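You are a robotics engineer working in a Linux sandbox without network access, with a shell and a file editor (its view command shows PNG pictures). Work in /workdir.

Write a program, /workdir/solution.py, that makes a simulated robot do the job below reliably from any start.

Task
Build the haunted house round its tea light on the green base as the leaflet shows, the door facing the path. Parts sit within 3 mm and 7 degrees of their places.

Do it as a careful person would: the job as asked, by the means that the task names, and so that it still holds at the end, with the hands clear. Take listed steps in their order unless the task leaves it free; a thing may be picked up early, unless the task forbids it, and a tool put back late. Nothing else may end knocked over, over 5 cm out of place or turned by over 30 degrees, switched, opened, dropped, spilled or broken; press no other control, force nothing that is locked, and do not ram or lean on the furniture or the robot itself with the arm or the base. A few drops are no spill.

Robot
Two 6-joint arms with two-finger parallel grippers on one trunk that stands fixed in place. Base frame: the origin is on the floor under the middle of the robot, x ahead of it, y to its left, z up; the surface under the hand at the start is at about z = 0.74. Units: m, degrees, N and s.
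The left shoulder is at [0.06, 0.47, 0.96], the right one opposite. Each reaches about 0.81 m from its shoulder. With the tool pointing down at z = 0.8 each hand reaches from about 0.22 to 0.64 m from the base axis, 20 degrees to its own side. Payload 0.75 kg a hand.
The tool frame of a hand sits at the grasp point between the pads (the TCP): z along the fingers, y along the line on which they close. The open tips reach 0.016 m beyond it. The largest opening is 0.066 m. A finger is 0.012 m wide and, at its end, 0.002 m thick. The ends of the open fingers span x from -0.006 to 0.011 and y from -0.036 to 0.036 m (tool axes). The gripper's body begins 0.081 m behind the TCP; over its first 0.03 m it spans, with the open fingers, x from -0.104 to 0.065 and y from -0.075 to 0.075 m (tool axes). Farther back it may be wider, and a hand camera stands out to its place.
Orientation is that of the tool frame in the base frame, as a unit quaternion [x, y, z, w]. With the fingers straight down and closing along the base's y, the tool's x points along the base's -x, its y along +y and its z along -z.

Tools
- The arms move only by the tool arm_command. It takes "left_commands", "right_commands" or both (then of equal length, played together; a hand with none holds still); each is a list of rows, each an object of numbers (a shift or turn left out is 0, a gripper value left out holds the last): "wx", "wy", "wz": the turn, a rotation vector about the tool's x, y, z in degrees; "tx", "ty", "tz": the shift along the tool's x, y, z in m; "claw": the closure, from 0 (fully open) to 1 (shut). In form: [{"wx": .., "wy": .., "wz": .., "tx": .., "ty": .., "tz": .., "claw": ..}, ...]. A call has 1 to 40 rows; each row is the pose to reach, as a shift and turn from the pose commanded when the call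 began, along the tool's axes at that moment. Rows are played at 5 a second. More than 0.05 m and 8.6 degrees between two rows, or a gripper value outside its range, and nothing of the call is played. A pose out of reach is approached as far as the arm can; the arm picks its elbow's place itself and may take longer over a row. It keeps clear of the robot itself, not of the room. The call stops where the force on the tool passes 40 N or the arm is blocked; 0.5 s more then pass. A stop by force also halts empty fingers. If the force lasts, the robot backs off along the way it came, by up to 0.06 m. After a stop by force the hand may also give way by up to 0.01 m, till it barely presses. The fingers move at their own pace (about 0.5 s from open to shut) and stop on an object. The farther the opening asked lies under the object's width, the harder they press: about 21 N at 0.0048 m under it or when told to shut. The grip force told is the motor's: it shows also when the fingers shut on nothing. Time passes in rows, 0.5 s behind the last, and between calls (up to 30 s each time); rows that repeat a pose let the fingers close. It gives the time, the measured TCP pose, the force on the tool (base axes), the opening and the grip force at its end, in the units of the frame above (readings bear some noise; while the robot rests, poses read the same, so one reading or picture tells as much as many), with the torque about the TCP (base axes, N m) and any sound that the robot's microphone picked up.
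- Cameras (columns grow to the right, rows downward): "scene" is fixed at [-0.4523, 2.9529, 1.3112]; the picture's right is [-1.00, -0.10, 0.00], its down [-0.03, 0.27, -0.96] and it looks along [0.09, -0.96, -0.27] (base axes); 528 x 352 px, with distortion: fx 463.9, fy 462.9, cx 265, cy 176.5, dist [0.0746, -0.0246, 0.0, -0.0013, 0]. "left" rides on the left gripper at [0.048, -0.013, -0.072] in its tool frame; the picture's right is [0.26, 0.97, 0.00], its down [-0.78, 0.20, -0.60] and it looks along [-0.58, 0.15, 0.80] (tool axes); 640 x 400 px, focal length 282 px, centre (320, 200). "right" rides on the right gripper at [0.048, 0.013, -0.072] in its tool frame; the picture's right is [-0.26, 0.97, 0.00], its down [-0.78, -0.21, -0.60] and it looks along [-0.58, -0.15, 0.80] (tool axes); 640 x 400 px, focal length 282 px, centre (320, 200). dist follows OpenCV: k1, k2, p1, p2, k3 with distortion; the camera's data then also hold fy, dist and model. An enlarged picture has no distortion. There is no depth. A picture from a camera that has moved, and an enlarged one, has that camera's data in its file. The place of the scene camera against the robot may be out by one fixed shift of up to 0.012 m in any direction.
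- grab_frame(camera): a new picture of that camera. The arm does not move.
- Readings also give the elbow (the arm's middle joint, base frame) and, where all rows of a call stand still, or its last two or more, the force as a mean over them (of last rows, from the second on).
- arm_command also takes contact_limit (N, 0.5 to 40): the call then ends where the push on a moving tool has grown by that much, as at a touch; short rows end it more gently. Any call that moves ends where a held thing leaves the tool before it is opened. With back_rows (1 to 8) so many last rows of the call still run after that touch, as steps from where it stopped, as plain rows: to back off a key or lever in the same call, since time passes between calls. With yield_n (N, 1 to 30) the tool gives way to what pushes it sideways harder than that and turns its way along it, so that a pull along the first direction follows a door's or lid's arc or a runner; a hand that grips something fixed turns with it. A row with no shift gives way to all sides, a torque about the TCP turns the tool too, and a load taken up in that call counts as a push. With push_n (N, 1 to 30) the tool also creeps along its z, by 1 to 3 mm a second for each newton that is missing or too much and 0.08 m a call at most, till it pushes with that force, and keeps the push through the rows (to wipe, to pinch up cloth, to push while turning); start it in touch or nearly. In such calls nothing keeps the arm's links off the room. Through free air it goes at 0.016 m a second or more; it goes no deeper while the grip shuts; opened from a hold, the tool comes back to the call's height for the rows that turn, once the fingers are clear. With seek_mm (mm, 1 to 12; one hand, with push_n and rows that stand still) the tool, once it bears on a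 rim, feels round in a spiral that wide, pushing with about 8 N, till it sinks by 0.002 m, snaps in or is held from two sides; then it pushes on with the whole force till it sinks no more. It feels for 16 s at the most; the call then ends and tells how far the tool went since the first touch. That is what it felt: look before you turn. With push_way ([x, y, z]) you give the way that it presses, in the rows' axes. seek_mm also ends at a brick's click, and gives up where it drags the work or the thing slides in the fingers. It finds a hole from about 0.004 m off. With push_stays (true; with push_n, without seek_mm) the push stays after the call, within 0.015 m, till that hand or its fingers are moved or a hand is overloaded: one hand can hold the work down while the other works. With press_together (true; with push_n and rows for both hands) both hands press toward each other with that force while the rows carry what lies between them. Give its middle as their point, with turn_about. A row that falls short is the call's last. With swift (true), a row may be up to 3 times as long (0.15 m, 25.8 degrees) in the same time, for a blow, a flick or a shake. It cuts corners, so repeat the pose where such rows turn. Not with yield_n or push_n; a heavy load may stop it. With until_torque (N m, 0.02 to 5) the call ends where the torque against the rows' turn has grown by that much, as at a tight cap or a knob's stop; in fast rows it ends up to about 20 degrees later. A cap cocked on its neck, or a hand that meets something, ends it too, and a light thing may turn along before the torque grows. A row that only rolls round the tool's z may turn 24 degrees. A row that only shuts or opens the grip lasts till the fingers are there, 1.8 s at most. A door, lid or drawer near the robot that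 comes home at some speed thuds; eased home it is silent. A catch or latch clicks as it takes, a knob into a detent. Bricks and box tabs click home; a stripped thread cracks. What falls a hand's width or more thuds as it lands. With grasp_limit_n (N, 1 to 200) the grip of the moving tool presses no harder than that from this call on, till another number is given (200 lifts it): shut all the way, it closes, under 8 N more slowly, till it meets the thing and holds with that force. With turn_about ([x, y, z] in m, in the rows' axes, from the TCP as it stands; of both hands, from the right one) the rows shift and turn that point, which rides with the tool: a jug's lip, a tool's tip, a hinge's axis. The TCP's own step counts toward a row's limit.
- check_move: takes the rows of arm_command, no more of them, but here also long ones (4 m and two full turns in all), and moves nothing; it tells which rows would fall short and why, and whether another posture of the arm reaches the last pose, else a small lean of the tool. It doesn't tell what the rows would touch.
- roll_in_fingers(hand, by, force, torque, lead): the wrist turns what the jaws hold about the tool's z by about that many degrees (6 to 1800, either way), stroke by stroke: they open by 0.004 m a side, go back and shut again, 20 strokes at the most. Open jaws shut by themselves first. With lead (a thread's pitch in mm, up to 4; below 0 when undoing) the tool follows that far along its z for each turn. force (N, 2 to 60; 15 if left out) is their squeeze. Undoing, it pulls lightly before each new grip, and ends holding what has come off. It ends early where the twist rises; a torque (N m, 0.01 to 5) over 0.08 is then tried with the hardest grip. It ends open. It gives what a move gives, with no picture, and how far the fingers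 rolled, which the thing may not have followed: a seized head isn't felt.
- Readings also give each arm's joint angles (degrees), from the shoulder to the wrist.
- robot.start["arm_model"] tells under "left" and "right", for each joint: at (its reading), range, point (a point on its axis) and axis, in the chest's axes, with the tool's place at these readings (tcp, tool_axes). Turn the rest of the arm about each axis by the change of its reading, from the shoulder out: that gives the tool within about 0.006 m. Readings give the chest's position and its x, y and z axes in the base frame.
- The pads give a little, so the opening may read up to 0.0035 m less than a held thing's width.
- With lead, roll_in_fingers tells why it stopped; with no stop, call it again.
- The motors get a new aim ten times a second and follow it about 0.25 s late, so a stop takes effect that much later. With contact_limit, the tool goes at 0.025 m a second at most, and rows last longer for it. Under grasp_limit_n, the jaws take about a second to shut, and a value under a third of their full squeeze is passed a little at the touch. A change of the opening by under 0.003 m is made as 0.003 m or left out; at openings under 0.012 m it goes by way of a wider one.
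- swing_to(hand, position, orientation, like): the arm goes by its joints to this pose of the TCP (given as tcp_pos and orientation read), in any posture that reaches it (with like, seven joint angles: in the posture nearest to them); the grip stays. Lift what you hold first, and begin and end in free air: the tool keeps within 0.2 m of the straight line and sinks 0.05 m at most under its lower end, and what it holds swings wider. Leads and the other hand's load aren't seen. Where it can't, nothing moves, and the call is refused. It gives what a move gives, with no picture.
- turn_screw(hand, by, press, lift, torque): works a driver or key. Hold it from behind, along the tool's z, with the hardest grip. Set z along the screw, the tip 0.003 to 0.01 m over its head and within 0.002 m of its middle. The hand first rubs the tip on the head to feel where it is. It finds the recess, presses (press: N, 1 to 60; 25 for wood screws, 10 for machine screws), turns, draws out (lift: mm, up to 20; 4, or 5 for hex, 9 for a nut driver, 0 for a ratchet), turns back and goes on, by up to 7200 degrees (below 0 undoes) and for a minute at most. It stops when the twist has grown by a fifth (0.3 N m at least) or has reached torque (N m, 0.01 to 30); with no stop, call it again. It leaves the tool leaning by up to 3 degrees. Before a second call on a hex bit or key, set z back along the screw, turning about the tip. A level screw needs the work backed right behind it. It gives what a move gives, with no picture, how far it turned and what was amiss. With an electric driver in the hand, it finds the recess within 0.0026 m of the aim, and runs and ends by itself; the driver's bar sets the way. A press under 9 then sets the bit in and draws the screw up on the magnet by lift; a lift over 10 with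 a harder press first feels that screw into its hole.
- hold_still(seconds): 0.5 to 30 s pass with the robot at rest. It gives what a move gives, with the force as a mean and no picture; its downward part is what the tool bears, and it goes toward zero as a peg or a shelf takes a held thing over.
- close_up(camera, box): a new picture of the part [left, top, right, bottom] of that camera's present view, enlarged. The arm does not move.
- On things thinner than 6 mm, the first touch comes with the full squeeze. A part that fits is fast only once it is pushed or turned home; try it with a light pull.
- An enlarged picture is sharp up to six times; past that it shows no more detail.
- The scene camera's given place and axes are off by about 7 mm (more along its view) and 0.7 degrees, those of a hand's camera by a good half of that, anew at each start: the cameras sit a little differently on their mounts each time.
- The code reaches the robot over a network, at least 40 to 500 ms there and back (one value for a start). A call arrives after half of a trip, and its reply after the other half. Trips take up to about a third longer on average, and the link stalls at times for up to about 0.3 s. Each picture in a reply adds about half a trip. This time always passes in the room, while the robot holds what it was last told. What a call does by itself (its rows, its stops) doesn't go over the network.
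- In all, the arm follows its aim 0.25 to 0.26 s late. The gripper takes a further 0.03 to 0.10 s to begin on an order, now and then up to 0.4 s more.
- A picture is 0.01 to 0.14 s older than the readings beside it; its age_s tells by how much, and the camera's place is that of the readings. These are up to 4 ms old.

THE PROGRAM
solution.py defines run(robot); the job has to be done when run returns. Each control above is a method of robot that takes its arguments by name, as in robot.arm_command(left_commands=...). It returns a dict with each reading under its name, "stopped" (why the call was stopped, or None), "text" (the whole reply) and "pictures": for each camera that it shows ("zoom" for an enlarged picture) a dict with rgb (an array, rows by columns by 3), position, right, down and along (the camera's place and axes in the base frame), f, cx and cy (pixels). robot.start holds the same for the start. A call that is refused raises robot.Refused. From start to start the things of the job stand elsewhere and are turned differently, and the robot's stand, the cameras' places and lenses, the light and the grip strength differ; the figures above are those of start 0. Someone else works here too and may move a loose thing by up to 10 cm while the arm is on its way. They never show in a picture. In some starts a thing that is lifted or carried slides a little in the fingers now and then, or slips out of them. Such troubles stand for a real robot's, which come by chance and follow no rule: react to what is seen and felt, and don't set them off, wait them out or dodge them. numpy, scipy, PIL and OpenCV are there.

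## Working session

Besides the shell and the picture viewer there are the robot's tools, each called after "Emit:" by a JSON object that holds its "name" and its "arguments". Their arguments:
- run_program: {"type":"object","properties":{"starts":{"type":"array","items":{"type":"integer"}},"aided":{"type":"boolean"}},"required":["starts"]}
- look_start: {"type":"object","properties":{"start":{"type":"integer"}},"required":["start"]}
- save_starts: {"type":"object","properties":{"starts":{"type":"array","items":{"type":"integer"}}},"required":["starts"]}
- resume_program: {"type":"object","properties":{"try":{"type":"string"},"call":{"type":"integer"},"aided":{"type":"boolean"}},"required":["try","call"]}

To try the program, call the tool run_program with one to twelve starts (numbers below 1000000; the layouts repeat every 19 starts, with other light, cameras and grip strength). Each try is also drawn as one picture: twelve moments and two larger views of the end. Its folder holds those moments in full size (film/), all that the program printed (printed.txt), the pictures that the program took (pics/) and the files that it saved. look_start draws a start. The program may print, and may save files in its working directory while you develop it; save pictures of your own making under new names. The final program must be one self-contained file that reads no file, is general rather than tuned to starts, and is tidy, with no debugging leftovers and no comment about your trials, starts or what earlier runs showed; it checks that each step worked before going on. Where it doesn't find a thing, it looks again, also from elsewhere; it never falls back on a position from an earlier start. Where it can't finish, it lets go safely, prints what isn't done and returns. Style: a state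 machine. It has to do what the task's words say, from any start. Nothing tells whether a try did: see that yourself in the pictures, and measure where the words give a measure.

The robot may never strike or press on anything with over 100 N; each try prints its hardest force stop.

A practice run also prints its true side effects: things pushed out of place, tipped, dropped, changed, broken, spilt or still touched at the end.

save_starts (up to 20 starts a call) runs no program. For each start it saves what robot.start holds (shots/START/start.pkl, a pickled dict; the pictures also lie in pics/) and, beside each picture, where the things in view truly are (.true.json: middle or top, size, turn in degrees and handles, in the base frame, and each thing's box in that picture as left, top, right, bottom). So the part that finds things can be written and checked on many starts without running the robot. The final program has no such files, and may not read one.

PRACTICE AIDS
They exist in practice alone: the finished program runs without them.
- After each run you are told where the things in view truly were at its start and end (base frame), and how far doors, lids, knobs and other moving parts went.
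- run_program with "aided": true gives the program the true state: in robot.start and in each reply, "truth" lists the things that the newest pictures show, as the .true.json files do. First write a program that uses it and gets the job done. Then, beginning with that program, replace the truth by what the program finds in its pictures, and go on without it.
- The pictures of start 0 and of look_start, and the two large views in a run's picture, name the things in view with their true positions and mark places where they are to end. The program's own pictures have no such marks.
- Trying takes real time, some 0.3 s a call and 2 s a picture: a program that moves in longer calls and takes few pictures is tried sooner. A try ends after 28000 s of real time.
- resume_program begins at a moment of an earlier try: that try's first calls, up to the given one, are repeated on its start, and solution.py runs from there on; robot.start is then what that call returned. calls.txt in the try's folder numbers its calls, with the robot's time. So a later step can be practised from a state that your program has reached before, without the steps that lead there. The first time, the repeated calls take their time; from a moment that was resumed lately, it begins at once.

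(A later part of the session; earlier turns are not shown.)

```bash
cd /workdir; ls; ls src tools; wc -l src/*.py; ps aux | grep python | head
```

```text
dev
pics
runs
shots
solution.py
src
src_024
start0
tools
src:
a_geo.py
b_shape.py
build.sh
c_body.py
d_kit.py
e_vis.py
exp.sh
f_arm.py
g_room.py
h_plan.py
i_scout.py
j_build.py
x_noise.py
x_survey.py
z_record.py

tools:
armsim.py
cal19.pkl
calls.py
data
dry.py
ds.py
dump.py
fallen.py
ins.py
lag2.py
lag3.py
lag4.py
lag5.py
lag6.py
lag7.py
lag8.py
lagv.py
plot.py
replay.py
rp.py
sim.py
t1.py
t10.py
t11.py
t12.py
t13.py
t14.py
t15.py
t16.py
t17.py
t18.py
t19.py
t2.py
t20.py
t21.py
t22.py
t23.py
t24.py
t25.py
t26.py
t27.py
t28.py
t29.py
t3.py
t30.py
t4.py
t5.py
t6.py
t7.py
t8.py
t9.py
v19.pkl
v19top.pkl
   130 src/a_geo.py
   146 src/b_shape.py
   134 src/c_body.py
   212 src/d_kit.py
   329 src/e_vis.py
   247 src/f_arm.py
   176 src/g_room.py
   414 src/h_plan.py
   221 src/i_scout.py
   279 src/j_build.py
    27 src/x_noise.py
    37 src/x_survey.py
    88 src/z_record.py
  2440 total
agent     7375  0.0  0.0   4320  2668 ?        S    09:52   0:00 grep python
```

```bash
cd /workdir; cat src/h_plan.py
```

```text
from g_room import *
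#---
# ---------------------------------------------------------------- planning

SAFE = 0.022                                    # the least gap on a free way
HOPEFUL = 6.0                                   # the cost of a move from which no way on is known
RISES = np.array([[0], [0.02], [0.06]])         # heights at which a way in from above is checked


def strain(merit):
    """The cost of a merit, which is 1 at best and 0 at the limit of what can be done."""
    return np.where(merit > 0, (1 - np.minimum(merit, 1)) ** 2, np.inf)


def stretch(arm, tools, rises=RISES):
    """The cost for an arm of taking these tool frames and of rising from them."""
    merit = np.min([ease(arm.chain.joints(raised(tools, rise[0]))) for rise in rises], 0)
    return strain(merit) + 0.1 * (lean_of(tools @ frame(DOWN)) / (45 * DEG)) ** 2


class Move:
    """A way to bring a thing to a seat; the thing's frame is to be turned by `turn` first."""

    def __init__(self, cost=np.inf, arm=None, thing=None, seat=None, turn=None, grip=None, width=0.0, slack=0.0):
        self.cost, self.arm, self.thing, self.seat = cost, arm, thing, seat
        self.turn, self.grip, self.width, self.opening = turn, grip, width, min(width + slack, WIDEST)

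    @property
    def pick(self):
        return self.thing.pose @ self.turn @ self.grip

    def __bool__(self):
        return bool(self.cost < np.inf)

    def __lt__(self, other):
        return self.cost < other.cost


class Planner:
    LOOSE, TIGHT = 11 * MM, 5 * MM              # how much wider than a thing the fingers open

    def __init__(self, room):
        self.room = room
        self.chance = np.random.default_rng(0)
        self.shunned = []                       # picks that have failed: arm, thing and tool frame

    def shun(self, move):
        self.shunned.append((move.arm, move.thing, move.pick))

    def aversion(self, thing, tools):
        """What it costs each arm to take the thing by these tool frames as it has tried in vain."""
        costs = np.zeros((2, *tools.shape[:-2]))
        for arm, other, pick in self.shunned:
            alike = (tools[..., :3, :3] * pick[:3, :3]).sum((-1, -2)) > 1 + 2 * np.cos(15 * DEG)
            costs[self.room.arms.index(arm)] += 0.25 * alike * (other is thing)
        return costs

    # ---- grips

    def tightness(self, tools, openings, bodies, held=None, wanted=True):
        """The cost of the open hand's nearness to these bodies; the held one it may just miss."""
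        cost = np.full(tools.shape[:-2], np.inf)
        for opening in np.unique(openings):
            some = np.broadcast_to((openings == opening) & wanted, cost.shape)
            if some.any():
                balls = hand_balls(min(opening, WIDEST))
                points = apply(raised(tools[some], RISES), balls[:, :3])
                merit = self.room.gaps(points, balls[:, 3], bodies) / (6 * MM)
                if held:
                    own = held.shape.clearance(apply(inv(held.pose), points)) - balls[:, 3]
                    merit = np.minimum(merit, own.min(-1) / (1.5 * MM))
                cost[some] = strain(merit.min(0))
        return cost

    def picks(self, thing, slack, without=()):
        """The grips for each of a thing's like turns, and what they cost each arm."""
        kind, bodies = thing.kind, self.room.solids([thing, *without])
        plain = thing.pose @ kind.turns[:, None] @ kind.grips
        tools = above(plain, apply(thing.pose, thing.shape.corners)[:, 2].min() + 2 * MM)
        lifted = strain(1 - (tools - plain)[..., 2, 3] / (10 * MM))
        costs = np.array([stretch(arm, tools) for arm in self.room.arms]) + lifted + kind.costs
        costs += self.aversion(thing, tools)
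        costs += self.tightness(tools, kind.widths + slack, bodies, thing, costs.min(0) < np.inf)
        return thing, slack, inv(thing.pose @ kind.turns)[:, None] @ tools, costs + 0.4 * (slack < self.LOOSE)

    def best_move(self, picks, seat):
        """The best way to fill the seat by one of these picks."""
        kind, best = seat.kind, Move()
        tools = above(seat.pose @ kind.grips, TABLE + 2 * MM)
        reach = np.array([stretch(arm, tools, np.r_[RISES, [[seat.entry + 0.04]]]) for arm in self.room.arms])
        for thing, slack, grips, costs in picks:
            costs = costs + reach[:, None]
            costs += self.tightness(tools, kind.widths + slack, self.room.solids([thing]), Thing(kind, seat.pose),
                                    costs.min((0, 1)) < best.cost)
            a, k, g = np.unravel_index(costs.argmin(), costs.shape)
            best = min(best, Move(costs[a, k, g], self.room.arms[a], thing, seat, kind.turns[k], grips[k, g],
                                  kind.widths[g], slack))
        return best

    def direct_moves(self, seats, things=None):
        """The best move for each of these seats."""
        moves = [Move()] * len(seats)
        for slack in (self.LOOSE, self.TIGHT):
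            for kind in dict.fromkeys(seat.kind for seat, move in zip(seats, moves) if move.cost > 0.7):
                picks = [self.picks(thing, slack) for thing in things or self.room.spare(kind)]
                moves = [min(move, self.best_move(picks, seat)) if seat.kind is kind else move
                         for seat, move in zip(seats, moves)]
        return moves

    def next_move(self, seats):
        """The move for that one of the seats which is hardest to fill."""
        return max(filter(None, self.direct_moves(seats)), default=Move())

    def clearings(self, thing, kept_free=()):
        """Points of bare table that have room for a thing, well away from these others."""
        room, cells, found = self.room, self.room.cells, []
        free = np.minimum(room.leeway(room.solids([thing])), room.distances(kept_free) - 0.02).ravel() - thing.shape.radius
        for side in SIDES:
            awkward = np.abs(norm(cells[:, :2] - SHOULDER[side][:2]) - 0.42)
            score = 4 * np.minimum(free, 0.04) - np.maximum(awkward, 0.05) - 0.15 * norm(cells - thing.pose[:3, 3])
            score[free < 0.01] = -np.inf
            for _ in range(2):
                if score.max() > -np.inf:
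                    found.append(cells[score.argmax()])
                    score[norm(cells - found[-1]) < 0.08] = -np.inf
        return found

    def move_aside(self, thing, kept_free):
        """The move that sets a thing down out of the way of these others."""
        yaws = yaw_of(thing.pose) + np.radians([0, -30, 30])
        seats = [Seat(thing.kind, None, frame(rz(yaw), at)) for at in self.clearings(thing, kept_free) for yaw in yaws]
        return min(self.direct_moves(seats, [thing]), default=Move())

    def stops(self, thing):
        """Seats for setting a part down a while: in its holder, or on the table, where tall ones lie."""
        room, kind = self.room, thing.kind
        rests = [rest for rest in kind.rests if apply(rest, kind.shape.corners)[:, 2].max() < 0.04 or kind is STOREY]
        return [slot for slot in room.empty(room.slots) if slot.kind is kind] + [
            Seat(kind, None, frame(rz(yaw), at) @ rest)
            for at in self.clearings(thing) for rest in rests for yaw in np.radians(np.arange(0, 360, 45))]

    def detour(self, seats):
        """The move that sets a part down so that it can be taken anew."""
        room, best = self.room, Move()
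        for thing in dict.fromkeys(thing for seat in seats for thing in room.spare(seat.kind)):
            moves = sorted(filter(None, self.direct_moves(self.stops(thing), [thing])))
            for move in moves[::len(moves) // 16 + 1]:
                with room.supposing():
                    thing.settle(move.seat)
                    onward = min(self.direct_moves([seat for seat in seats if seat.kind is thing.kind], [thing]))
                move.cost += min(onward.cost, HOPEFUL + lean_of(move.seat.pose))
                best = min(best, move)
        return best

    def onward(self, arm, seats, slack):
        """The best way to bring what the arm holds to one of these seats."""
        thing, best = arm.load, Move()
        grips, balls = inv(thing.place @ thing.kind.turns), hand_balls(min(arm.opening + slack, WIDEST))
        for seat in seats:
            if seat.kind is thing.kind:
                tools = raised(seat.pose @ grips, np.r_[RISES, [[seat.entry + 0.04]]])
                gaps = self.room.gaps(apply(tools, balls[:, :3]), balls[:, 3], self.room.solids([thing]))
                costs = strain(ease(arm.chain.joints(tools)).min(0) + 0.05) + strain(gaps.min(0) / (6 * MM) + 0.4)
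                costs += 0.3 * (np.arange(len(grips)) > 0)
                k = costs.argmin()
                best = min(best, Move(costs[k], arm, thing, seat, thing.kind.turns[k], grips[k], arm.opening, slack))
        return best

    # ---- the building site

    def building_costs(self, sites):
        """About how hard it would be to finish the house with the base at each of these sites."""
        room, total = self.room, np.zeros(len(sites))
        house, frames = [room.base], {BASE: np.eye(4)}
        for step in room.steps:
            taken, built = [thing for thing in room.things if thing.kind in frames], list(house)
            for seat in step:
                frames[seat.kind] = frames[seat.support.kind] @ seat.spot
                house.append(Thing(seat.kind, room.base.pose @ frames[seat.kind]))
            picks = {kind: [self.picks(thing, self.LOOSE, taken)[3].min(1) for thing in room.spare(kind)]
                     for kind in {seat.kind for seat in step}}
            for seat in room.empty(step):
                kind, place = seat.kind, frames[seat.support.kind] @ seat.spot
                part = Thing(kind, room.base.pose @ place)
                costs = np.array(picks[kind]) + self.tightness(part.pose @ kind.grips, kind.widths + self.LOOSE, built, part)
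                best = np.full((len(costs), len(sites)), 3.0)
                for a, arm in enumerate(room.arms):
                    some = costs[:, a].min(0) < 2
                    reach = stretch(arm, sites[:, None] @ (place @ kind.grips[some]), RISES[::2])
                    best = np.minimum(best, (costs[:, a][:, None, some] + reach).min(-1, initial=3))
                total += (best ** 1.5).mean(0)
        return total

    def slides(self):
        """Ways to slide the base, the most promising first: the effort, its poses, and what lies in the way."""
        room, here = self.room, self.room.base.pose
        now = np.r_[here[:2, 3], yaw_of(here)]
        goals = grid(np.arange(0.28, 0.58, 0.02), np.arange(-0.1, 0.2, 0.02), now[2] + np.radians(np.arange(-120, 121, 15)))
        ways = np.linspace(now, np.r_[[now], goals], 12, axis=1)
        ways = frame(rz(ways[..., 2]), ways * [1, 1, 0] + TABLE * UP)
        corners = level(rect(186, 146), 0) * MM
        rim = np.concatenate([np.linspace(a, b, 14, False) for a, b in zip(corners, np.roll(corners, 1, 0))])

        def gaps(chart):
            gap = room.read(chart, apply(ways, rim)).min(-1)
            return gap[:, -1], gap.min(1) >= np.minimum(0.014, gap[:, 0] - 2 * MM)

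        others = [thing for thing in room.solids([room.base]) if thing.parent is None]
        loose = [thing for thing in others if len(thing.kind.grips)]
        gap, free = gaps(room.leeway([thing for thing in others if thing not in loose]))
        ways, gap = ways[free], gap[free]
        blocked = np.array([~gaps(room.distances([thing]))[1] for thing in loose]).reshape(len(loose), len(ways))
        moved = untwist(inv(ways[:, 0]) @ ways[:, -1])
        effort = 2 * norm(moved[:, :3]) + 0.12 * norm(moved[:, 3:])
        effort += 0.3 * (effort > MM) + 0.3 * blocked.sum(0) + 0.3 * strain(gap / 0.035 + 0.01)
        effort += strain(room.read(room.leeway([]), ways[:, -1, :3, 3]) / 0.2 + 0.01)
        cost = effort + self.building_costs(ways[:, -1])
        while cost.min() < np.inf:
            k = cost.argmin()
            yield effort[k], ways[k], [thing for thing, row in zip(loose, blocked) if row[k]]
            apart = untwist(inv(ways[k, -1]) @ ways[:, -1])
            cost[(norm(apart[:, :3]) < 0.035) & (norm(apart[:, 3:]) < 20 * DEG)] = np.inf

    def slide_move(self, way):
        """The best hold on the base for sliding it through these poses."""
        room, tools = self.room, way[[0, 4, 8, -1], None] @ BASE.grips
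        costs = np.array([stretch(arm, tools).max(0) for arm in room.arms]) + BASE.costs
        costs += self.aversion(room.base, tools[0])
        house = [thing for thing in room.stack(room.base) if thing is not room.base]
        for bodies, some in ((room.solids([room.base, *house]), tools), (house, tools[:1])):
            costs += self.tightness(some, BASE.widths + self.TIGHT, bodies, None, costs.min(0) < np.inf).max(0)
        a, g = np.unravel_index(costs.argmin(), costs.shape)
        move = Move(costs[a, g], room.arms[a], room.base, Seat(BASE, None, way[-1]), np.eye(4), BASE.grips[g],
                    BASE.widths[g], self.TIGHT)
        move.way = way
        return move

    def rehearse(self, way, blockers):
        """The moves that clear this way and slide the base along it, and the cost of all from there on."""
        room, moves, cost = self.room, [], 0.0
        with room.supposing():
            for thing in blockers + [room.base] * (not np.allclose(way[0], way[-1])):
                moves.append(self.slide_move(way) if thing is room.base else
                             self.move_aside(thing, [Thing(BASE, pose) for pose in way]))
                if moves[-1]:
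                    thing.settle(moves[-1].seat)
            while all(moves) and room.steps_left():
                seats = room.steps_left()[0]
                move = self.next_move(seats)
                cost += min(move.cost, 3) ** 1.5
                (move.thing if move else room.spare(seats[0].kind)[0]).settle(move.seat if move else seats[0])
        return moves, cost + sum(move.cost for move in moves)

    def arrangement(self):
        """The moves that bring the base to the best site for building."""
        best, rehearsed = (np.inf, []), 0
        for effort, way, blockers in itertools.islice(self.slides(), 60):
            moves, cost = self.rehearse(way, blockers)
            best = min(best, (effort + cost, moves), key=lambda pair: pair[0])
            rehearsed += cost < np.inf
            if rehearsed >= np.clip(best[0] - 1.5, 1, 6):
                break
        return best[1]

    # ---- ways

    def way_up(self, arm, posture, gap=SAFE, least=0.0):
        """Postures straight up from this one, at least that far, till the arm is that clear."""
        heights = np.arange(0, 0.2, 0.01)
        postures = arm.chain.joints(raised(arm.chain.tool(posture), heights))
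        postures = postures[:max(np.cumprod(ease(postures) > min(ease(posture), 0) - 0.15).sum(), 1)]
        clearance = self.room.clearance(arm, postures)
        enough = (clearance >= gap) & (heights[:len(postures)] >= least)
        return postures[:1 + (enough.argmax() if enough.any() else (clearance + 0.02 * heights[:len(postures)]).argmax())]

    def is_free(self, arm, corners, needed):
        """Whether the arm stays that clear on its way through these postures."""
        dense = np.concatenate([np.linspace(a, b, int(np.abs(b - a).max() / (2 * DEG)) + 2)
                                for a, b in zip(corners, corners[1:])])
        return all(self.room.clearance(arm, some).min() >= needed for some in (dense[::5], dense))

    def outlets(self, arm, posture, needed):
        """The posture, and those over it or nearer to the shoulder that are freely reached from it."""
        tool = arm.chain.tool(posture)
        inward = unit((SHOULDER[arm.side] - tool[:3, 3]) * [1, 1, 0])
        shifted = arm.chain.joints(shift(grid((0.03, 0.07, 0.13), (0, 0.05, 0.12)) @ [UP, inward]) @ tool)
        lifted = posture + np.outer([-8, -16, -24], [0, DEG, 0, 0, 0, 0])
        return [posture] + [q for q in np.r_[shifted, lifted]
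                            if ease(q) > min(ease(posture), 0.1) - 0.1 and self.is_free(arm, [posture, q], needed)]

    def route(self, arm, start, goal):
        """The postures through which a free way leads from start to goal, if there is one."""
        needed = min(SAFE, self.room.clearance(arm, np.array([start, goal])).min()) - 4 * MM
        if self.is_free(arm, [start, goal], needed):
            return [goal]
        routes = [[a, b] for a in self.outlets(arm, start, needed) for b in self.outlets(arm, goal, needed)]
        for k in self.chance.integers(len(routes), size=120):
            via = np.mean(routes[k], 0) + np.radians(self.chance.normal([0, -15, 10, 0, 0, 0], [20, 15, 25, 30, 25, 30]))
            routes += [[routes[k][0], via, routes[k][1]]] * bool(ease(via) > 0.1)
        routes.sort(key=lambda vias: norm(np.diff([start, *vias, goal], axis=0) * [2, 2, 1.5, 1, 1, 0.5]).sum())
        return next((vias + [goal] for vias in routes if self.is_free(arm, vias, needed)), None)

    def low_route(self, arm, start, goal):
        """A route on which a part that slips from the hand falls as little as can be, and onto open table."""
        room, held, step = self.room, arm.load, 0.022
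        first, last = apply(arm.chain.tool(np.array([start, goal])) @ held.place, held.shape.middle[None])[:, 0]
        count = int(max(norm(last - first) / step, np.abs(goal - start).max() / (10 * DEG))) + 2
        line = arm.chain.tool(np.linspace(start, goal, count))
        line[:, :3, 3] += np.linspace(first, last, count) * [1, 1, 0] - apply(line @ held.place, held.shape.middle[None])[:, 0]
        levels = np.arange(TABLE + 0.03, max(first[2], last[2], TABLE + 0.1) + 0.06, step) / step
        nodes = np.r_[[(0, 0, first[2] / step), (count - 1, 0, last[2] / step)], grid(range(count), range(-6, 7), levels)]
        tools = shift(step * nodes[:, 1:] @ [unit(np.cross(UP, last - first)), UP]) @ line[nodes[:, 0].astype(int)]
        postures = arm.chain.joints(tools)
        needed = min(SAFE, room.clearance(arm, postures[:2]).min()) - 4 * MM
        free = ease(postures) > min(*ease(postures[:2]), 0.15) - 0.05
        free[free] = room.clearance(arm, postures[free]) > needed
        nodes, postures, corners = nodes[free], postures[free], apply(tools[free] @ held.place, held.shape.corners)
        at = corners.mean(1)
        harm = (corners[..., 2].min(1) - TABLE + 0.01) * (5 - 4 * np.minimum(room.read(room.leeway([]), at) / 0.12, 1)
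                                                          + 1.5 * (room.read(room.distances(room.solids([held])), at) < 0.03))
        a, b = cKDTree(nodes).query_pairs(1.8, output_type='ndarray').T
        length = norm(at[a] - at[b]) + 0.1 * np.abs(postures[a] - postures[b]).max(1) ** 2 + MM
        _, towards = dijkstra(csr_matrix((length * (harm[a] + harm[b]), (a, b)), (len(nodes),) * 2), False, 1, True)
        path = [0]
        while towards[path[-1]] >= 0:
            path.append(towards[path[-1]])
        route = postures[path]
        route[1:-1] = (route[:-2] + route[1:-1] + route[2:]) / 3
        return path[-1] == 1 and self.is_free(arm, route, needed - 8 * MM) and list(route[1:])

    def way(self, arm, goal):
        """The legs, each with its pace, up out of a tight place, over to the goal and down into it."""
        up, down = self.way_up(arm, arm.q), self.way_up(arm, goal)[::-1]
        other = [self.room.other(arm)]
        near, far = (self.room.gaps(*arm.chain.body(q, arm.balls()), other, False).min() for q in (up[:1], np.r_[up, down]))
        if far > min(near, 0.01) - 4 * MM:
            route = arm.load and self.low_route(arm, up[-1], down[0]) or self.route(arm, up[-1], down[0])
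            return route and [(up[1:], 0.015), (route, 0.022 if arm.load else 0.04), (down[1:], 0.015)]
        return None

    def follow(self, arm, way):
        if not way:
            raise Trouble(f'the {arm.side} arm finds no free way')
        for postures, pace in way:
            if len(postures):
                arm.travel(postures, pace)

    def rise(self, arm, least=0.0):
        self.follow(arm, [(self.way_up(arm, arm.q, SAFE, least)[1:], 0.015)])

    def go(self, arm, goal):
        """Takes the arm to a posture; if it must, the other arm makes room first."""
        if np.abs(goal - arm.q).max() > 0.5 * DEG:
            way, other = self.way(arm, goal), self.room.other(arm)
            if not way:
                self.follow(other, self.way(other, aside(other)))
            self.follow(arm, way or self.way(arm, goal))

    # ---- lookouts

    def lookout(self, arm, points, distances, without=(), worker=None, used=()):
        """How well these points can be seen at best, and the posture for it. It shuns the eye
        points `used` and the other arm's postures `worker`, the last of which may block the view."""
        room, other, middle = self.room, self.room.other(arm), points.mean(0)
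        postures = np.r_[[arm.q], arm.chain.lookouts(middle, distances, (25, 38, 52, 68))]
        effort = 0.1 * np.abs(postures - arm.q).max(1) + 0.1 * (np.arange(len(postures)) > 0)
        tried = np.unique(np.r_[np.argsort(effort)[:80], self.chance.permutation(len(postures))[:240]])
        clear = room.clearance(arm, postures[tried]) > np.where(tried > 0, SAFE + 0.01, SAFE - 0.01)
        blocker = other.shape, other.pose
        if worker is not None:
            theirs, their_radii = other.chain.body(worker, hand_balls(WIDEST)[:20])
            mine, my_radii = arm.chain.body(postures[tried], hand_balls(WIDEST)[[0, 5, 10, 12, 15, 16, 17, 20, 21]])
            apart = cdist(mine.reshape(-1, 3), theirs.reshape(-1, 3)) - np.tile(their_radii, len(worker))
            clear &= (apart.min(1).reshape(len(tried), -1) - my_radii).min(1) > 0.11
            blocker = other.shape_at(worker[-1]), other.chain.tool(worker[-1])
        best = -np.inf, None
        for k in sorted(tried[clear], key=lambda k: effort[k]):
            view = arm.view(postures[k])
            bonus = -effort[k] - 2 * max(norm(view.eye - middle) - distances[1], 0)
            bonus -= sum(max(1 - norm(view.eye - eye) / 0.18, 0) for eye in used)
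            if 1 + bonus > best[0]:
                view = view.among(room.solids(without))
                view.blockers.append(blocker)
                best = max(best, (view.sees(points).mean() + bonus, postures[k]), key=lambda pair: pair[0])
        return best

    def watch(self, move, used=()):
        """Takes the idle arm out of the other's way, to where it sees the seat."""
        arm, idle = move.arm, self.room.other(move.arm)
        ends = arm.chain.joints(raised(np.array([move.pick, move.seat.pose @ move.grip]), np.array([[0.1], [0.02]])))
        worker = np.r_[np.linspace(*ends[0], 6), ends[1]]
        points = Thing(move.thing.kind, raised(move.seat.pose, move.seat.entry)).points(24)
        points[::2] += 0.03 * UP
        _, posture = self.lookout(idle, points, (0.3, 0.38, 0.46), [move.thing], worker, used)
        self.go(idle, aside(idle) if posture is None else posture)

    def hover(self, move):
        """The posture over a pick from which the hand's own camera sees the thing best."""
        arm, points = move.arm, move.thing.points()
        starts = arm.chain.joints(move.pick @ shift(np.outer([0, -0.025, -0.05], UP)))
        postures = [self.way_up(arm, q, least=0.02)[-1] for k, q in enumerate(starts) if k == 0 or ease(q) > 0]
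        return max(postures, key=lambda q: round(arm.view(q).sees(points).mean(), 1))


def overviews(arm):
    """Postures high over the table's near edge from which an arm sees its half of the table."""
    eyes = np.array([(0.16, 0.40, 0.42), (0.42, 0.42, 0.39), (0.26, 0.20, 0.36), (0.18, 0.12, 0.42)])
    aims = np.array([(0.42, 0.36, 0), (0.50, 0.08, 0), (0.68, 0.10, 0.05), (0.42, 0.04, 0)])
    return arm.chain.looking(*(points * [1, OUTWARD[arm.side], 1] + TABLE * UP for points in (eyes, aims)))


def aside(arm):
    """A posture in which an arm is out of the other's way."""
    return overviews(arm)[0]
```

```bash
cd /workdir; cat src/j_build.py src/z_record.py
```

```text
from i_scout import *
#---
# ---------------------------------------------------------------- the job

class Builder:
    """The state machine: each state does one step, checks it, and returns the next state."""

    PATIENCE = 16                               # setbacks, or moves, borne before the next part sits
    NUDGES = np.array([(0, 0), (0, 0), (1, 0), (-1, 0), (0, 1), (0, -1)]) * 0.9 * MM

    def __init__(self, robot):
        self.refused, self.calibration = robot.Refused, Calibration()
        self.room = Room([Arm(robot, side, self.calibration) for side in SIDES])
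        self.planner = Planner(self.room)
        self.scout = Scout(self.room, self.planner)
        self.pictures = []                      # wide ones, not yet searched
        self.chores = None                      # the moves that make the site ready, once planned
        self.move, self.attempts, self.setbacks, self.ending = Move(), 0, 0, False

    def run(self):
        state = self.survey
        while state:
            try:
                state = state()
            except (Trouble, self.refused) as trouble:
                if state in (self.approach, self.grasp):
                    self.planner.shun(self.move)
                state = self.setback(trouble, self.recover)

    def setback(self, reason, state):
        print(f'Setback: {reason}')
        self.setbacks += 1
        if self.setbacks > self.PATIENCE + 4:
            return self.report
        return self.give_up if self.setbacks > self.PATIENCE and not self.ending else state

    # ---- getting to know the table

    def survey(self):
        """Takes wide pictures of the whole table."""
        self.calibration.forget()
        self.pictures = []
        for thing in self.room.things:
            thing.lost = thing.parent is None
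        for arm in self.room.arms:
            arm.swing(aside(arm))
        for arm in self.room.arms:
            for posture in overviews(arm)[::-1]:
                arm.travel([posture])
                self.pictures.append(self.scout.look(arm))
        return self.find_base

    def find_base(self):
        base = self.room.base
        for pictures in itertools.chain([self.pictures], self.scout.sweep(self.room.cells.mean(0))):
            fits = [self.scout.match(picture, base, at, BASE.rests, 0.06, (20, 4, 20, 4)) for picture in pictures
                    for at in picture.hints(BASE.shape, BASE.colours, self.room.cells)]
            fit = max(fits, key=lambda fit: fit.worth, default=None)
            if fit and fit.worth > 4:
                base.put(levelled(fit.pose))
                return self.calibrate
        return self.give_up

    def calibrate(self):
        """Finds the arms' errors from views of the base."""
        for picture in self.pictures:
            self.scout.study(self.calibration, picture)
        if not all(self.scout.calibrate(self.calibration, arm) for arm in self.room.arms):
            return self.setback('the views of the base disagree', self.survey)
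        for picture in self.pictures:
            chain = self.calibration.chains[picture.side]
            picture.put(chain.tool(picture.q), chain.mount)
        return self.search

    def search(self):
        """Looks for all that is lost."""
        room, lost = self.room, [thing for thing in self.room.things if thing.lost]
        near = next((thing.pose[:3, 3] for thing in lost if thing.place is not None), room.cells.mean(0))
        first, self.pictures, self.scout.refuted = [self.pictures] * bool(self.pictures), [], []
        if self.chores:
            self.chores = None
        for thing in lost:
            if thing.place is not None:
                self.scout.try_seats(thing)
        for pictures in itertools.chain(first or [[]], self.scout.sweep(near)):
            for thing in lost:
                if thing.lost:
                    self.scout.seek(thing, pictures)
            room.chart(pictures)
            if not any(thing.lost for thing in lost):
                return self.choose
        return self.give_up

    # ---- moving a thing

    def choose(self):
        """Decides what to move next."""
        room, planner = self.room, self.planner
        if any(thing.lost for thing in room.things):
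            return self.search
        if any(arm.load for arm in room.arms):
            return self.carry
        if not room.steps_left():
            return self.inspect
        fresh = self.chores is None
        if fresh:
            self.chores = planner.arrangement()
        seats = room.steps_left()[0]
        self.move = self.chores[0] if self.chores else planner.next_move(seats) or planner.detour(seats)
        if self.move.cost >= HOPEFUL and not fresh:
            self.chores = None
            return self.choose
        self.attempts += 1
        return self.approach if self.move and self.attempts <= self.PATIENCE else self.give_up

    def approach(self):
        """Brings the hand over the thing and looks whether that is still where it was."""
        move, planner = self.move, self.planner
        arm, root, before = move.arm, move.thing.root, move.pick
        planner.go(arm, planner.hover(move))
        planner.watch(move)
        if not self.scout.refit(root, self.scout.look(arm, root.points(), 0.03)):
            root.lose()
            return self.setback(f'the {root.kind.name} is not where it was', self.search)
        moved = untwist(inv(before) @ move.pick)
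        if norm(moved[:3]) > 6 * MM or norm(moved[3:]) > 8 * DEG:
            self.chores = None if self.chores else self.chores
            return self.setback(f'the {root.kind.name} has moved', self.choose)
        return self.grasp

    def grasp(self):
        move = self.move
        arm, thing, goal = move.arm, move.thing, move.pick
        arm.grip(move.opening)
        self.planner.go(arm, arm.chain.joints(raised(goal, 12 * MM)))
        arm.home_in(PAD, apply(goal, PAD), min(MM, (move.opening - move.width) / 6))
        if norm(apply(arm.pose, PAD) - apply(goal, PAD)) < 4 * MM:
            arm.grip(0)
            if max(move.width - 4 * MM, 1.5 * MM) < arm.width < move.width + 2.5 * MM:
                self.take(move)
                return self.drag if thing is self.room.base else self.carry
            if arm.width < 1.5 * MM and self.setbacks > 1:
                thing.lose()
            arm.grip(move.opening)
        raise Trouble(f'the {thing.kind.name} was not gripped well')

    def take(self, move):
        """Notes how the hand holds the thing, which the pads have centred and lined up."""
        arm, thing = move.arm, move.thing
        slip = untwist(inv(shift(PAD)) @ inv(arm.pose) @ move.pick @ shift(PAD)) * [1, 0, 1, 0, 1, 0]
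        thing.put(arm.pose @ shift(PAD) @ twist(slip) @ inv(move.grip @ shift(PAD)), arm)
        arm.load = thing

    def drag(self):
        """Slides the base over the table."""
        move = self.move
        move.arm.travel(move.arm.chain.joints(move.way[1:] @ inv(move.thing.place)), 0.009)
        move.arm.relax()
        return self.release

    def carry(self):
        """Brings the held part over its seat, or else over one that this hold allows."""
        planner, arm = self.planner, self.move.arm
        slack = max(self.move.opening - self.move.width, planner.TIGHT)
        wanted = [] if self.ending else [[self.move.seat], self.room.steps_left()[0]]
        for seats in itertools.chain(wanted, map(planner.stops, [arm.load])):
            move = planner.onward(arm, seats, slack) or planner.onward(arm, seats, planner.TIGHT)
            if move:
                break
        else:
            raise Trouble(f'there is no place for the {arm.load.kind.name}')
        move.thing.place, move.turn, self.move = move.thing.place @ move.turn, np.eye(4), move
        planner.go(arm, arm.chain.joints(raised(move.seat.pose @ move.grip, move.seat.entry + 0.03)))
        planner.watch(move)
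        return self.aim

    def aim(self):
        """Measures the part against its seat."""
        move, used = self.move, []
        for _ in range(3):
            part_seen, seat_seen = self.scout.sight(move)
            if part_seen and seat_seen:
                return self.insert if self.planner.onward(move.arm, [move.seat], self.planner.TIGHT) else self.carry
            used.append(self.room.other(move.arm).view().eye)
            self.planner.watch(move, used)
        if seat_seen:
            return self.insert
        move.seat.support.root.lose()
        return self.setback(f'the {move.seat.support.kind.name} is not where it was', self.search)

    def insert(self):
        """Lowers the part into its seat and feels whether it goes all the way."""
        arm, thing, seat = self.move.arm, self.move.thing, self.move.seat
        tip, goal = thing.place[:3, 3], seat.pose[:3, 3] + np.r_[self.NUDGES[self.setbacks % len(self.NUDGES)], 0]
        arm.travel(arm.chain.joints(raised(seat.pose @ inv(thing.place), seat.entry + np.array([24, 14]) * MM)), 0.008)
        if arm.lower(tip, goal, seat.entry) < np.clip(seat.entry - 3 * MM, 2 * MM, 7 * MM):
            return self.release
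        self.planner.rise(arm, 0.02)
        return self.setback(f'the {thing.kind.name} did not go in', self.carry)

    def release(self):
        move = self.move
        arm, thing = move.arm, move.thing
        if thing is self.room.base:
            thing.put(levelled(thing.pose))
        else:
            thing.settle(move.seat)
        arm.load = None
        arm.grip(move.opening)
        self.planner.rise(arm, 0.02)
        arm.grip(WIDEST)
        if self.chores and thing is self.chores[0].thing:
            self.chores.pop(0)
        return self.give_up if self.ending else self.check

    def check(self):
        """Looks whether the thing has stayed where it was put."""
        scout, arm, thing = self.scout, self.move.arm, self.move.thing
        if not thing.parent:
            if not scout.refit(thing, scout.look(arm, thing.points(), 0.03)):
                thing.lose()
            return self.choose
        points = np.r_[thing.points(), thing.parent.points()]
        pictures = [scout.look(arm), scout.look(self.room.other(arm), points, 0.012)]
        if not scout.verify(thing, pictures):
            return self.setback(f'the {thing.kind.name} does not sit well', self.choose)
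        if thing not in self.room.spare(thing.kind):
            self.setbacks, self.attempts, self.planner.shunned = 0, 0, []
        return self.choose

    # ---- the end, and trouble

    def inspect(self):
        """Looks the whole house over from two sides."""
        room, scout = self.room, self.scout
        house, pictures = room.stack(room.base), []
        points = np.vstack([thing.points(8) for thing in house])
        for _ in range(2):
            pictures.append(scout.close_look(points, house, [picture.eye for picture in pictures]))
        for part, (seen, _, sits) in zip(house[1:], scout.gauge(house[1:], pictures)):
            doubtful = part.kind in (CHIMNEY, BAT, TREE, STONE) and not (seen and sits)
            if doubtful and not scout.verify(part, [scout.close_look(part.points(), [part])]):
                return self.setback(f'the {part.kind.name} has shifted', self.choose)
        return self.park

    def recover(self):
        """Frees the arms after a move that went wrong."""
        for arm in self.room.arms:
            if arm.load and (arm.load is self.room.base or not arm.holds()):
                arm.load.lose()
                arm.load, opening = None, arm.opening + self.planner.TIGHT
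                arm.grip(min(opening, WIDEST))
            self.planner.rise(arm, 0.02)
            if not arm.load:
                arm.grip(WIDEST)
        if self.chores:
            self.chores = None
        if self.ending:
            return self.give_up
        return self.choose if self.calibration.views else self.survey

    def give_up(self):
        """Sets down what a hand still holds."""
        self.ending = True
        return self.carry if any(arm.load for arm in self.room.arms) else self.park

    def park(self):
        self.ending = True
        for arm in self.room.arms:
            self.planner.go(arm, aside(arm))
        return self.report

    def report(self):
        missing = [seat.kind.name for step in self.room.steps_left() for seat in step]
        print('Not done: ' + ', '.join(missing) + '.' if missing else 'The house is built.')


def run(robot):
    Builder(robot).run()
#---
import pickle as _pickle, traceback as _tb, time as _time
_run = run
_T = []
class _Recorder:
    def __init__(self, robot):
        self.robot, self.Refused, self.start = robot, robot.Refused, robot.start
        self.log = [('start', {}, self.strip(robot.start))]
    def strip(self, r):
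        r = dict(r); r['pictures'] = {k: {a: b for a, b in p.items() if a != 'rgb'} for k, p in (r.get('pictures') or {}).items()}
        return r
    def __getattr__(self, name):
        def call(**kw):
            try: r = getattr(self.robot, name)(**kw)
            except self.Refused as e:
                self.log.append((name, kw, str(e))); _note('REFUSED ' + str(e)[:200]); raise
            self.log.append((name, kw, self.strip(r)))
            if r.get('stopped'): _note('STOPPED ' + str(r['stopped'])[:200])
            return r
        return call
def _note(text):
    _T.append(f'{len(_REC.log) - 1:4d} {text}')
def _v(a, k=1000, n=1): return '[' + ' '.join(f'{x * k:.{n}f}' for x in a) + ']'
def _wrap(cls, name, after=None, before=None):
    plain = getattr(cls, name)
    def wrapped(self, *a, **k):
        memo = before(self, *a, **k) if before else None
        out = plain(self, *a, **k)
        if after: after(self, out, memo, *a, **k)
        return out
    setattr(cls, name, wrapped)
def _state(name):
    def before(self):
        m = self.move
        t = next((r['time_s'] for _, _, r in _REC.log[::-1] if isinstance(r, dict) and 'time_s' in r), 0)
        _note(f'== {name} t={t:.0f} cpu={_time.process_time():.0f}' + (f' {m.thing.kind.name} {m.arm.side} cost {m.cost:.2f} tilt {lean_of(m.seat.pose @ m.grip @ frame(DOWN)) / DEG:.0f} w {m.width * 1000:.0f}+{(m.opening - m.width) * 1000:.0f} at {_v(m.thing.pose[:3, 3])} {yaw_of(m.thing.pose) / DEG:.0f} to {_v(m.seat.pose[:3, 3])}' if name == 'approach' else '') + (f' width {m.arm.width * 1000:.1f}' if name in ('carry', 'drag', 'aim') else ''))
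    _wrap(Builder, name, before=before)
for _n in 'survey find_base calibrate search choose approach grasp drag carry aim insert release check inspect recover give_up park report'.split(): _state(_n)
def _f(fit): 
    d = untwist(inv(fit.expected) @ fit.pose)
    return f's{fit.share:.2f} n{fit.count} d{_v(d[:3])}{_v(d[3:], 1 / DEG)}'
_wrap(Builder, 'setback', before=lambda s, r, st: _note(f'SETBACK {r}'))
_wrap(Scout, 'fit', lambda s, out, m, things, *a: [_note(f'   fit {t.kind.name}: {_f(f)}') for t, f in zip(things, out)])
_wrap(Scout, 'refit', lambda s, out, m, t, p: _note(f'   refit {t.kind.name} {out} {_v(t.pose[:3, 3])} {yaw_of(t.pose) / DEG:.1f} lean {lean_of(t.pose) / DEG:.1f}'))
_wrap(Scout, 'study', lambda s, out, m, c, p: _note(f'   study {p.side} {out}'))
_wrap(Scout, 'slid', lambda s, out, m, *a: _note(f'   slid {_f(out)}'))
_wrap(Scout, 'gauge', lambda s, out, m, parts, p: _note('   gauge ' + ' '.join(f'{int(a)}{int(c)}' for a, b, c in out)))
_wrap(Scout, 'candidates', lambda s, out, m, t, p: _note(f'   cand {t.kind.name} ' + ' | '.join(f'{_v(f.pose[:3, 3], n=0)} l{lean_of(f.pose) / DEG:.0f} s{f.share:.2f} w{f.worth:.1f} t{f.tint(s.room.whole(t)[1]):.2f}' for f in out[:3])))
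_wrap(Scout, 'confirm', lambda s, out, m, t, p: _note(f'   confirm {t.kind.name} {not t.lost} {_v(t.pose[:3, 3])} {yaw_of(t.pose) / DEG:.0f} l{lean_of(t.pose) / DEG:.0f}'))
_wrap(Scout, 'match', lambda s, out, m, p, t, at, rests, w, *a: w == 0.03 and _note(f'      match l{lean_of(out.pose) / DEG:.0f} s{out.share:.2f} n{out.count} w{out.worth:.1f} t{out.tint(s.room.whole(t)[1]):.2f}'))
_STEPS = []
_wrap(Arm, 'slide', lambda s, out, m, tip, goal: _STEPS.append((apply(s.pose, tip), s.borne)))
_wrap(Arm, 'home_in', lambda s, out, m, tip, goal, w: _note(f'   homed {_v(apply(s.pose, tip) - goal, n=2)} in {len(_STEPS)}'), lambda *a: _STEPS.clear())
_wrap(Arm, 'lower', lambda s, out, m, tip, goal, e: _note(f'   lower e{e * 1000:.0f} left {out * 1000:.1f} n{len(_STEPS)} ' + ' '.join(f'{_v(p - goal - e * UP)}{f:.1f}' for p, f in _STEPS)), lambda *a: _STEPS.clear())
_wrap(Planner, 'way', lambda s, out, m, arm, g: not out and _note(f'   no way {arm.side} {_v(arm.q, 1 / DEG, 0)} {_v(g, 1 / DEG, 0)}'))
_wrap(Scout, 'try_seats', lambda s, out, m, t: _note(f'   try_seats {t.kind.name} {not t.lost}'))
_wrap(Planner, 'low_route', lambda s, out, m, *a: not out and _note('   no low route'))
_tumble = tumble
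def tumble(pictures, shape, colours, near):
    fits = _tumble(pictures, shape, colours, near); f = max(fits, key=lambda f: f.worth)
    _note(f'      tumble {_v(f.pose[:3, 3])} l{lean_of(f.pose) / DEG:.0f} s{f.share:.2f} n{f.count} w{f.worth:.1f} t{f.tint(colours):.2f}'); return fits
_DROPS = 3
def _inject(robot):
    rng = np.random.default_rng(int(abs(robot.start['left_tcp_pos'][0] * 1e4 + robot.start['pictures']['left']['rgb'].mean() * 1e3)))
    kinds = [LIGHT, POST, WALL, DOOR, STOREY, ROOF, CHIMNEY, BAT, TREE, STONE]
    due = [kinds[k] for k in rng.permutation(10)[:_DROPS]]; play = Arm.play
    def dropping(self, aims, opening=None):
        if self.load and self.load.kind in due and len(aims) >= 9 and norm((aims[-1] - aims[0])[:2, 3]) > 0.06:
            due.remove(self.load.kind); k = int(rng.integers(1, min(len(aims), 37) - 2)); part = aims[:k + 3]
            values = (untwist(inv(self.aim) @ part) / np.r_[1, 1, 1, DEG, DEG, DEG]).round(7).tolist()
            rows = [dict(zip(('tx', 'ty', 'tz', 'wx', 'wy', 'wz'), v)) for v in values]
            for row in rows[k:]: row['claw'] = float(np.clip(1 - (self.opening + 0.008) / WIDEST, 0, 1))
            self.note(self.robot.arm_command(**{self.side + '_commands': rows})); self.aim = part[-1]
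            at = self.chain.tool(self.plain.joints(part[k])) @ self.load.place
            _note(f'DROPPED {self.load.kind.name} row {k}/{len(aims)} at {_v(at[:3, 3])}'); print('test drop', self.load.kind.name, _v(at[:3, 3], n=0))
            opening = self.opening; self.note(self.robot.arm_command(**{self.side + '_commands': [{'claw': 1.0}]})); self.swing(self.q)
            raise Trouble('dropped')
        return play(self, aims, opening)
    Arm.play = dropping
def run(robot):
    global _REC
    if _DROPS: _inject(robot)
    _REC = rec = _Recorder(robot)
    try: _run(rec)
    except Exception: print(_tb.format_exc()[-900:]); _note(_tb.format_exc())
    finally:
        if type(robot).__name__ != 'Replay':
            _pickle.dump(rec.log, open('log.pkl', 'wb')); open('trace.txt', 'w').write('\n'.join(_T) + '\n')
```

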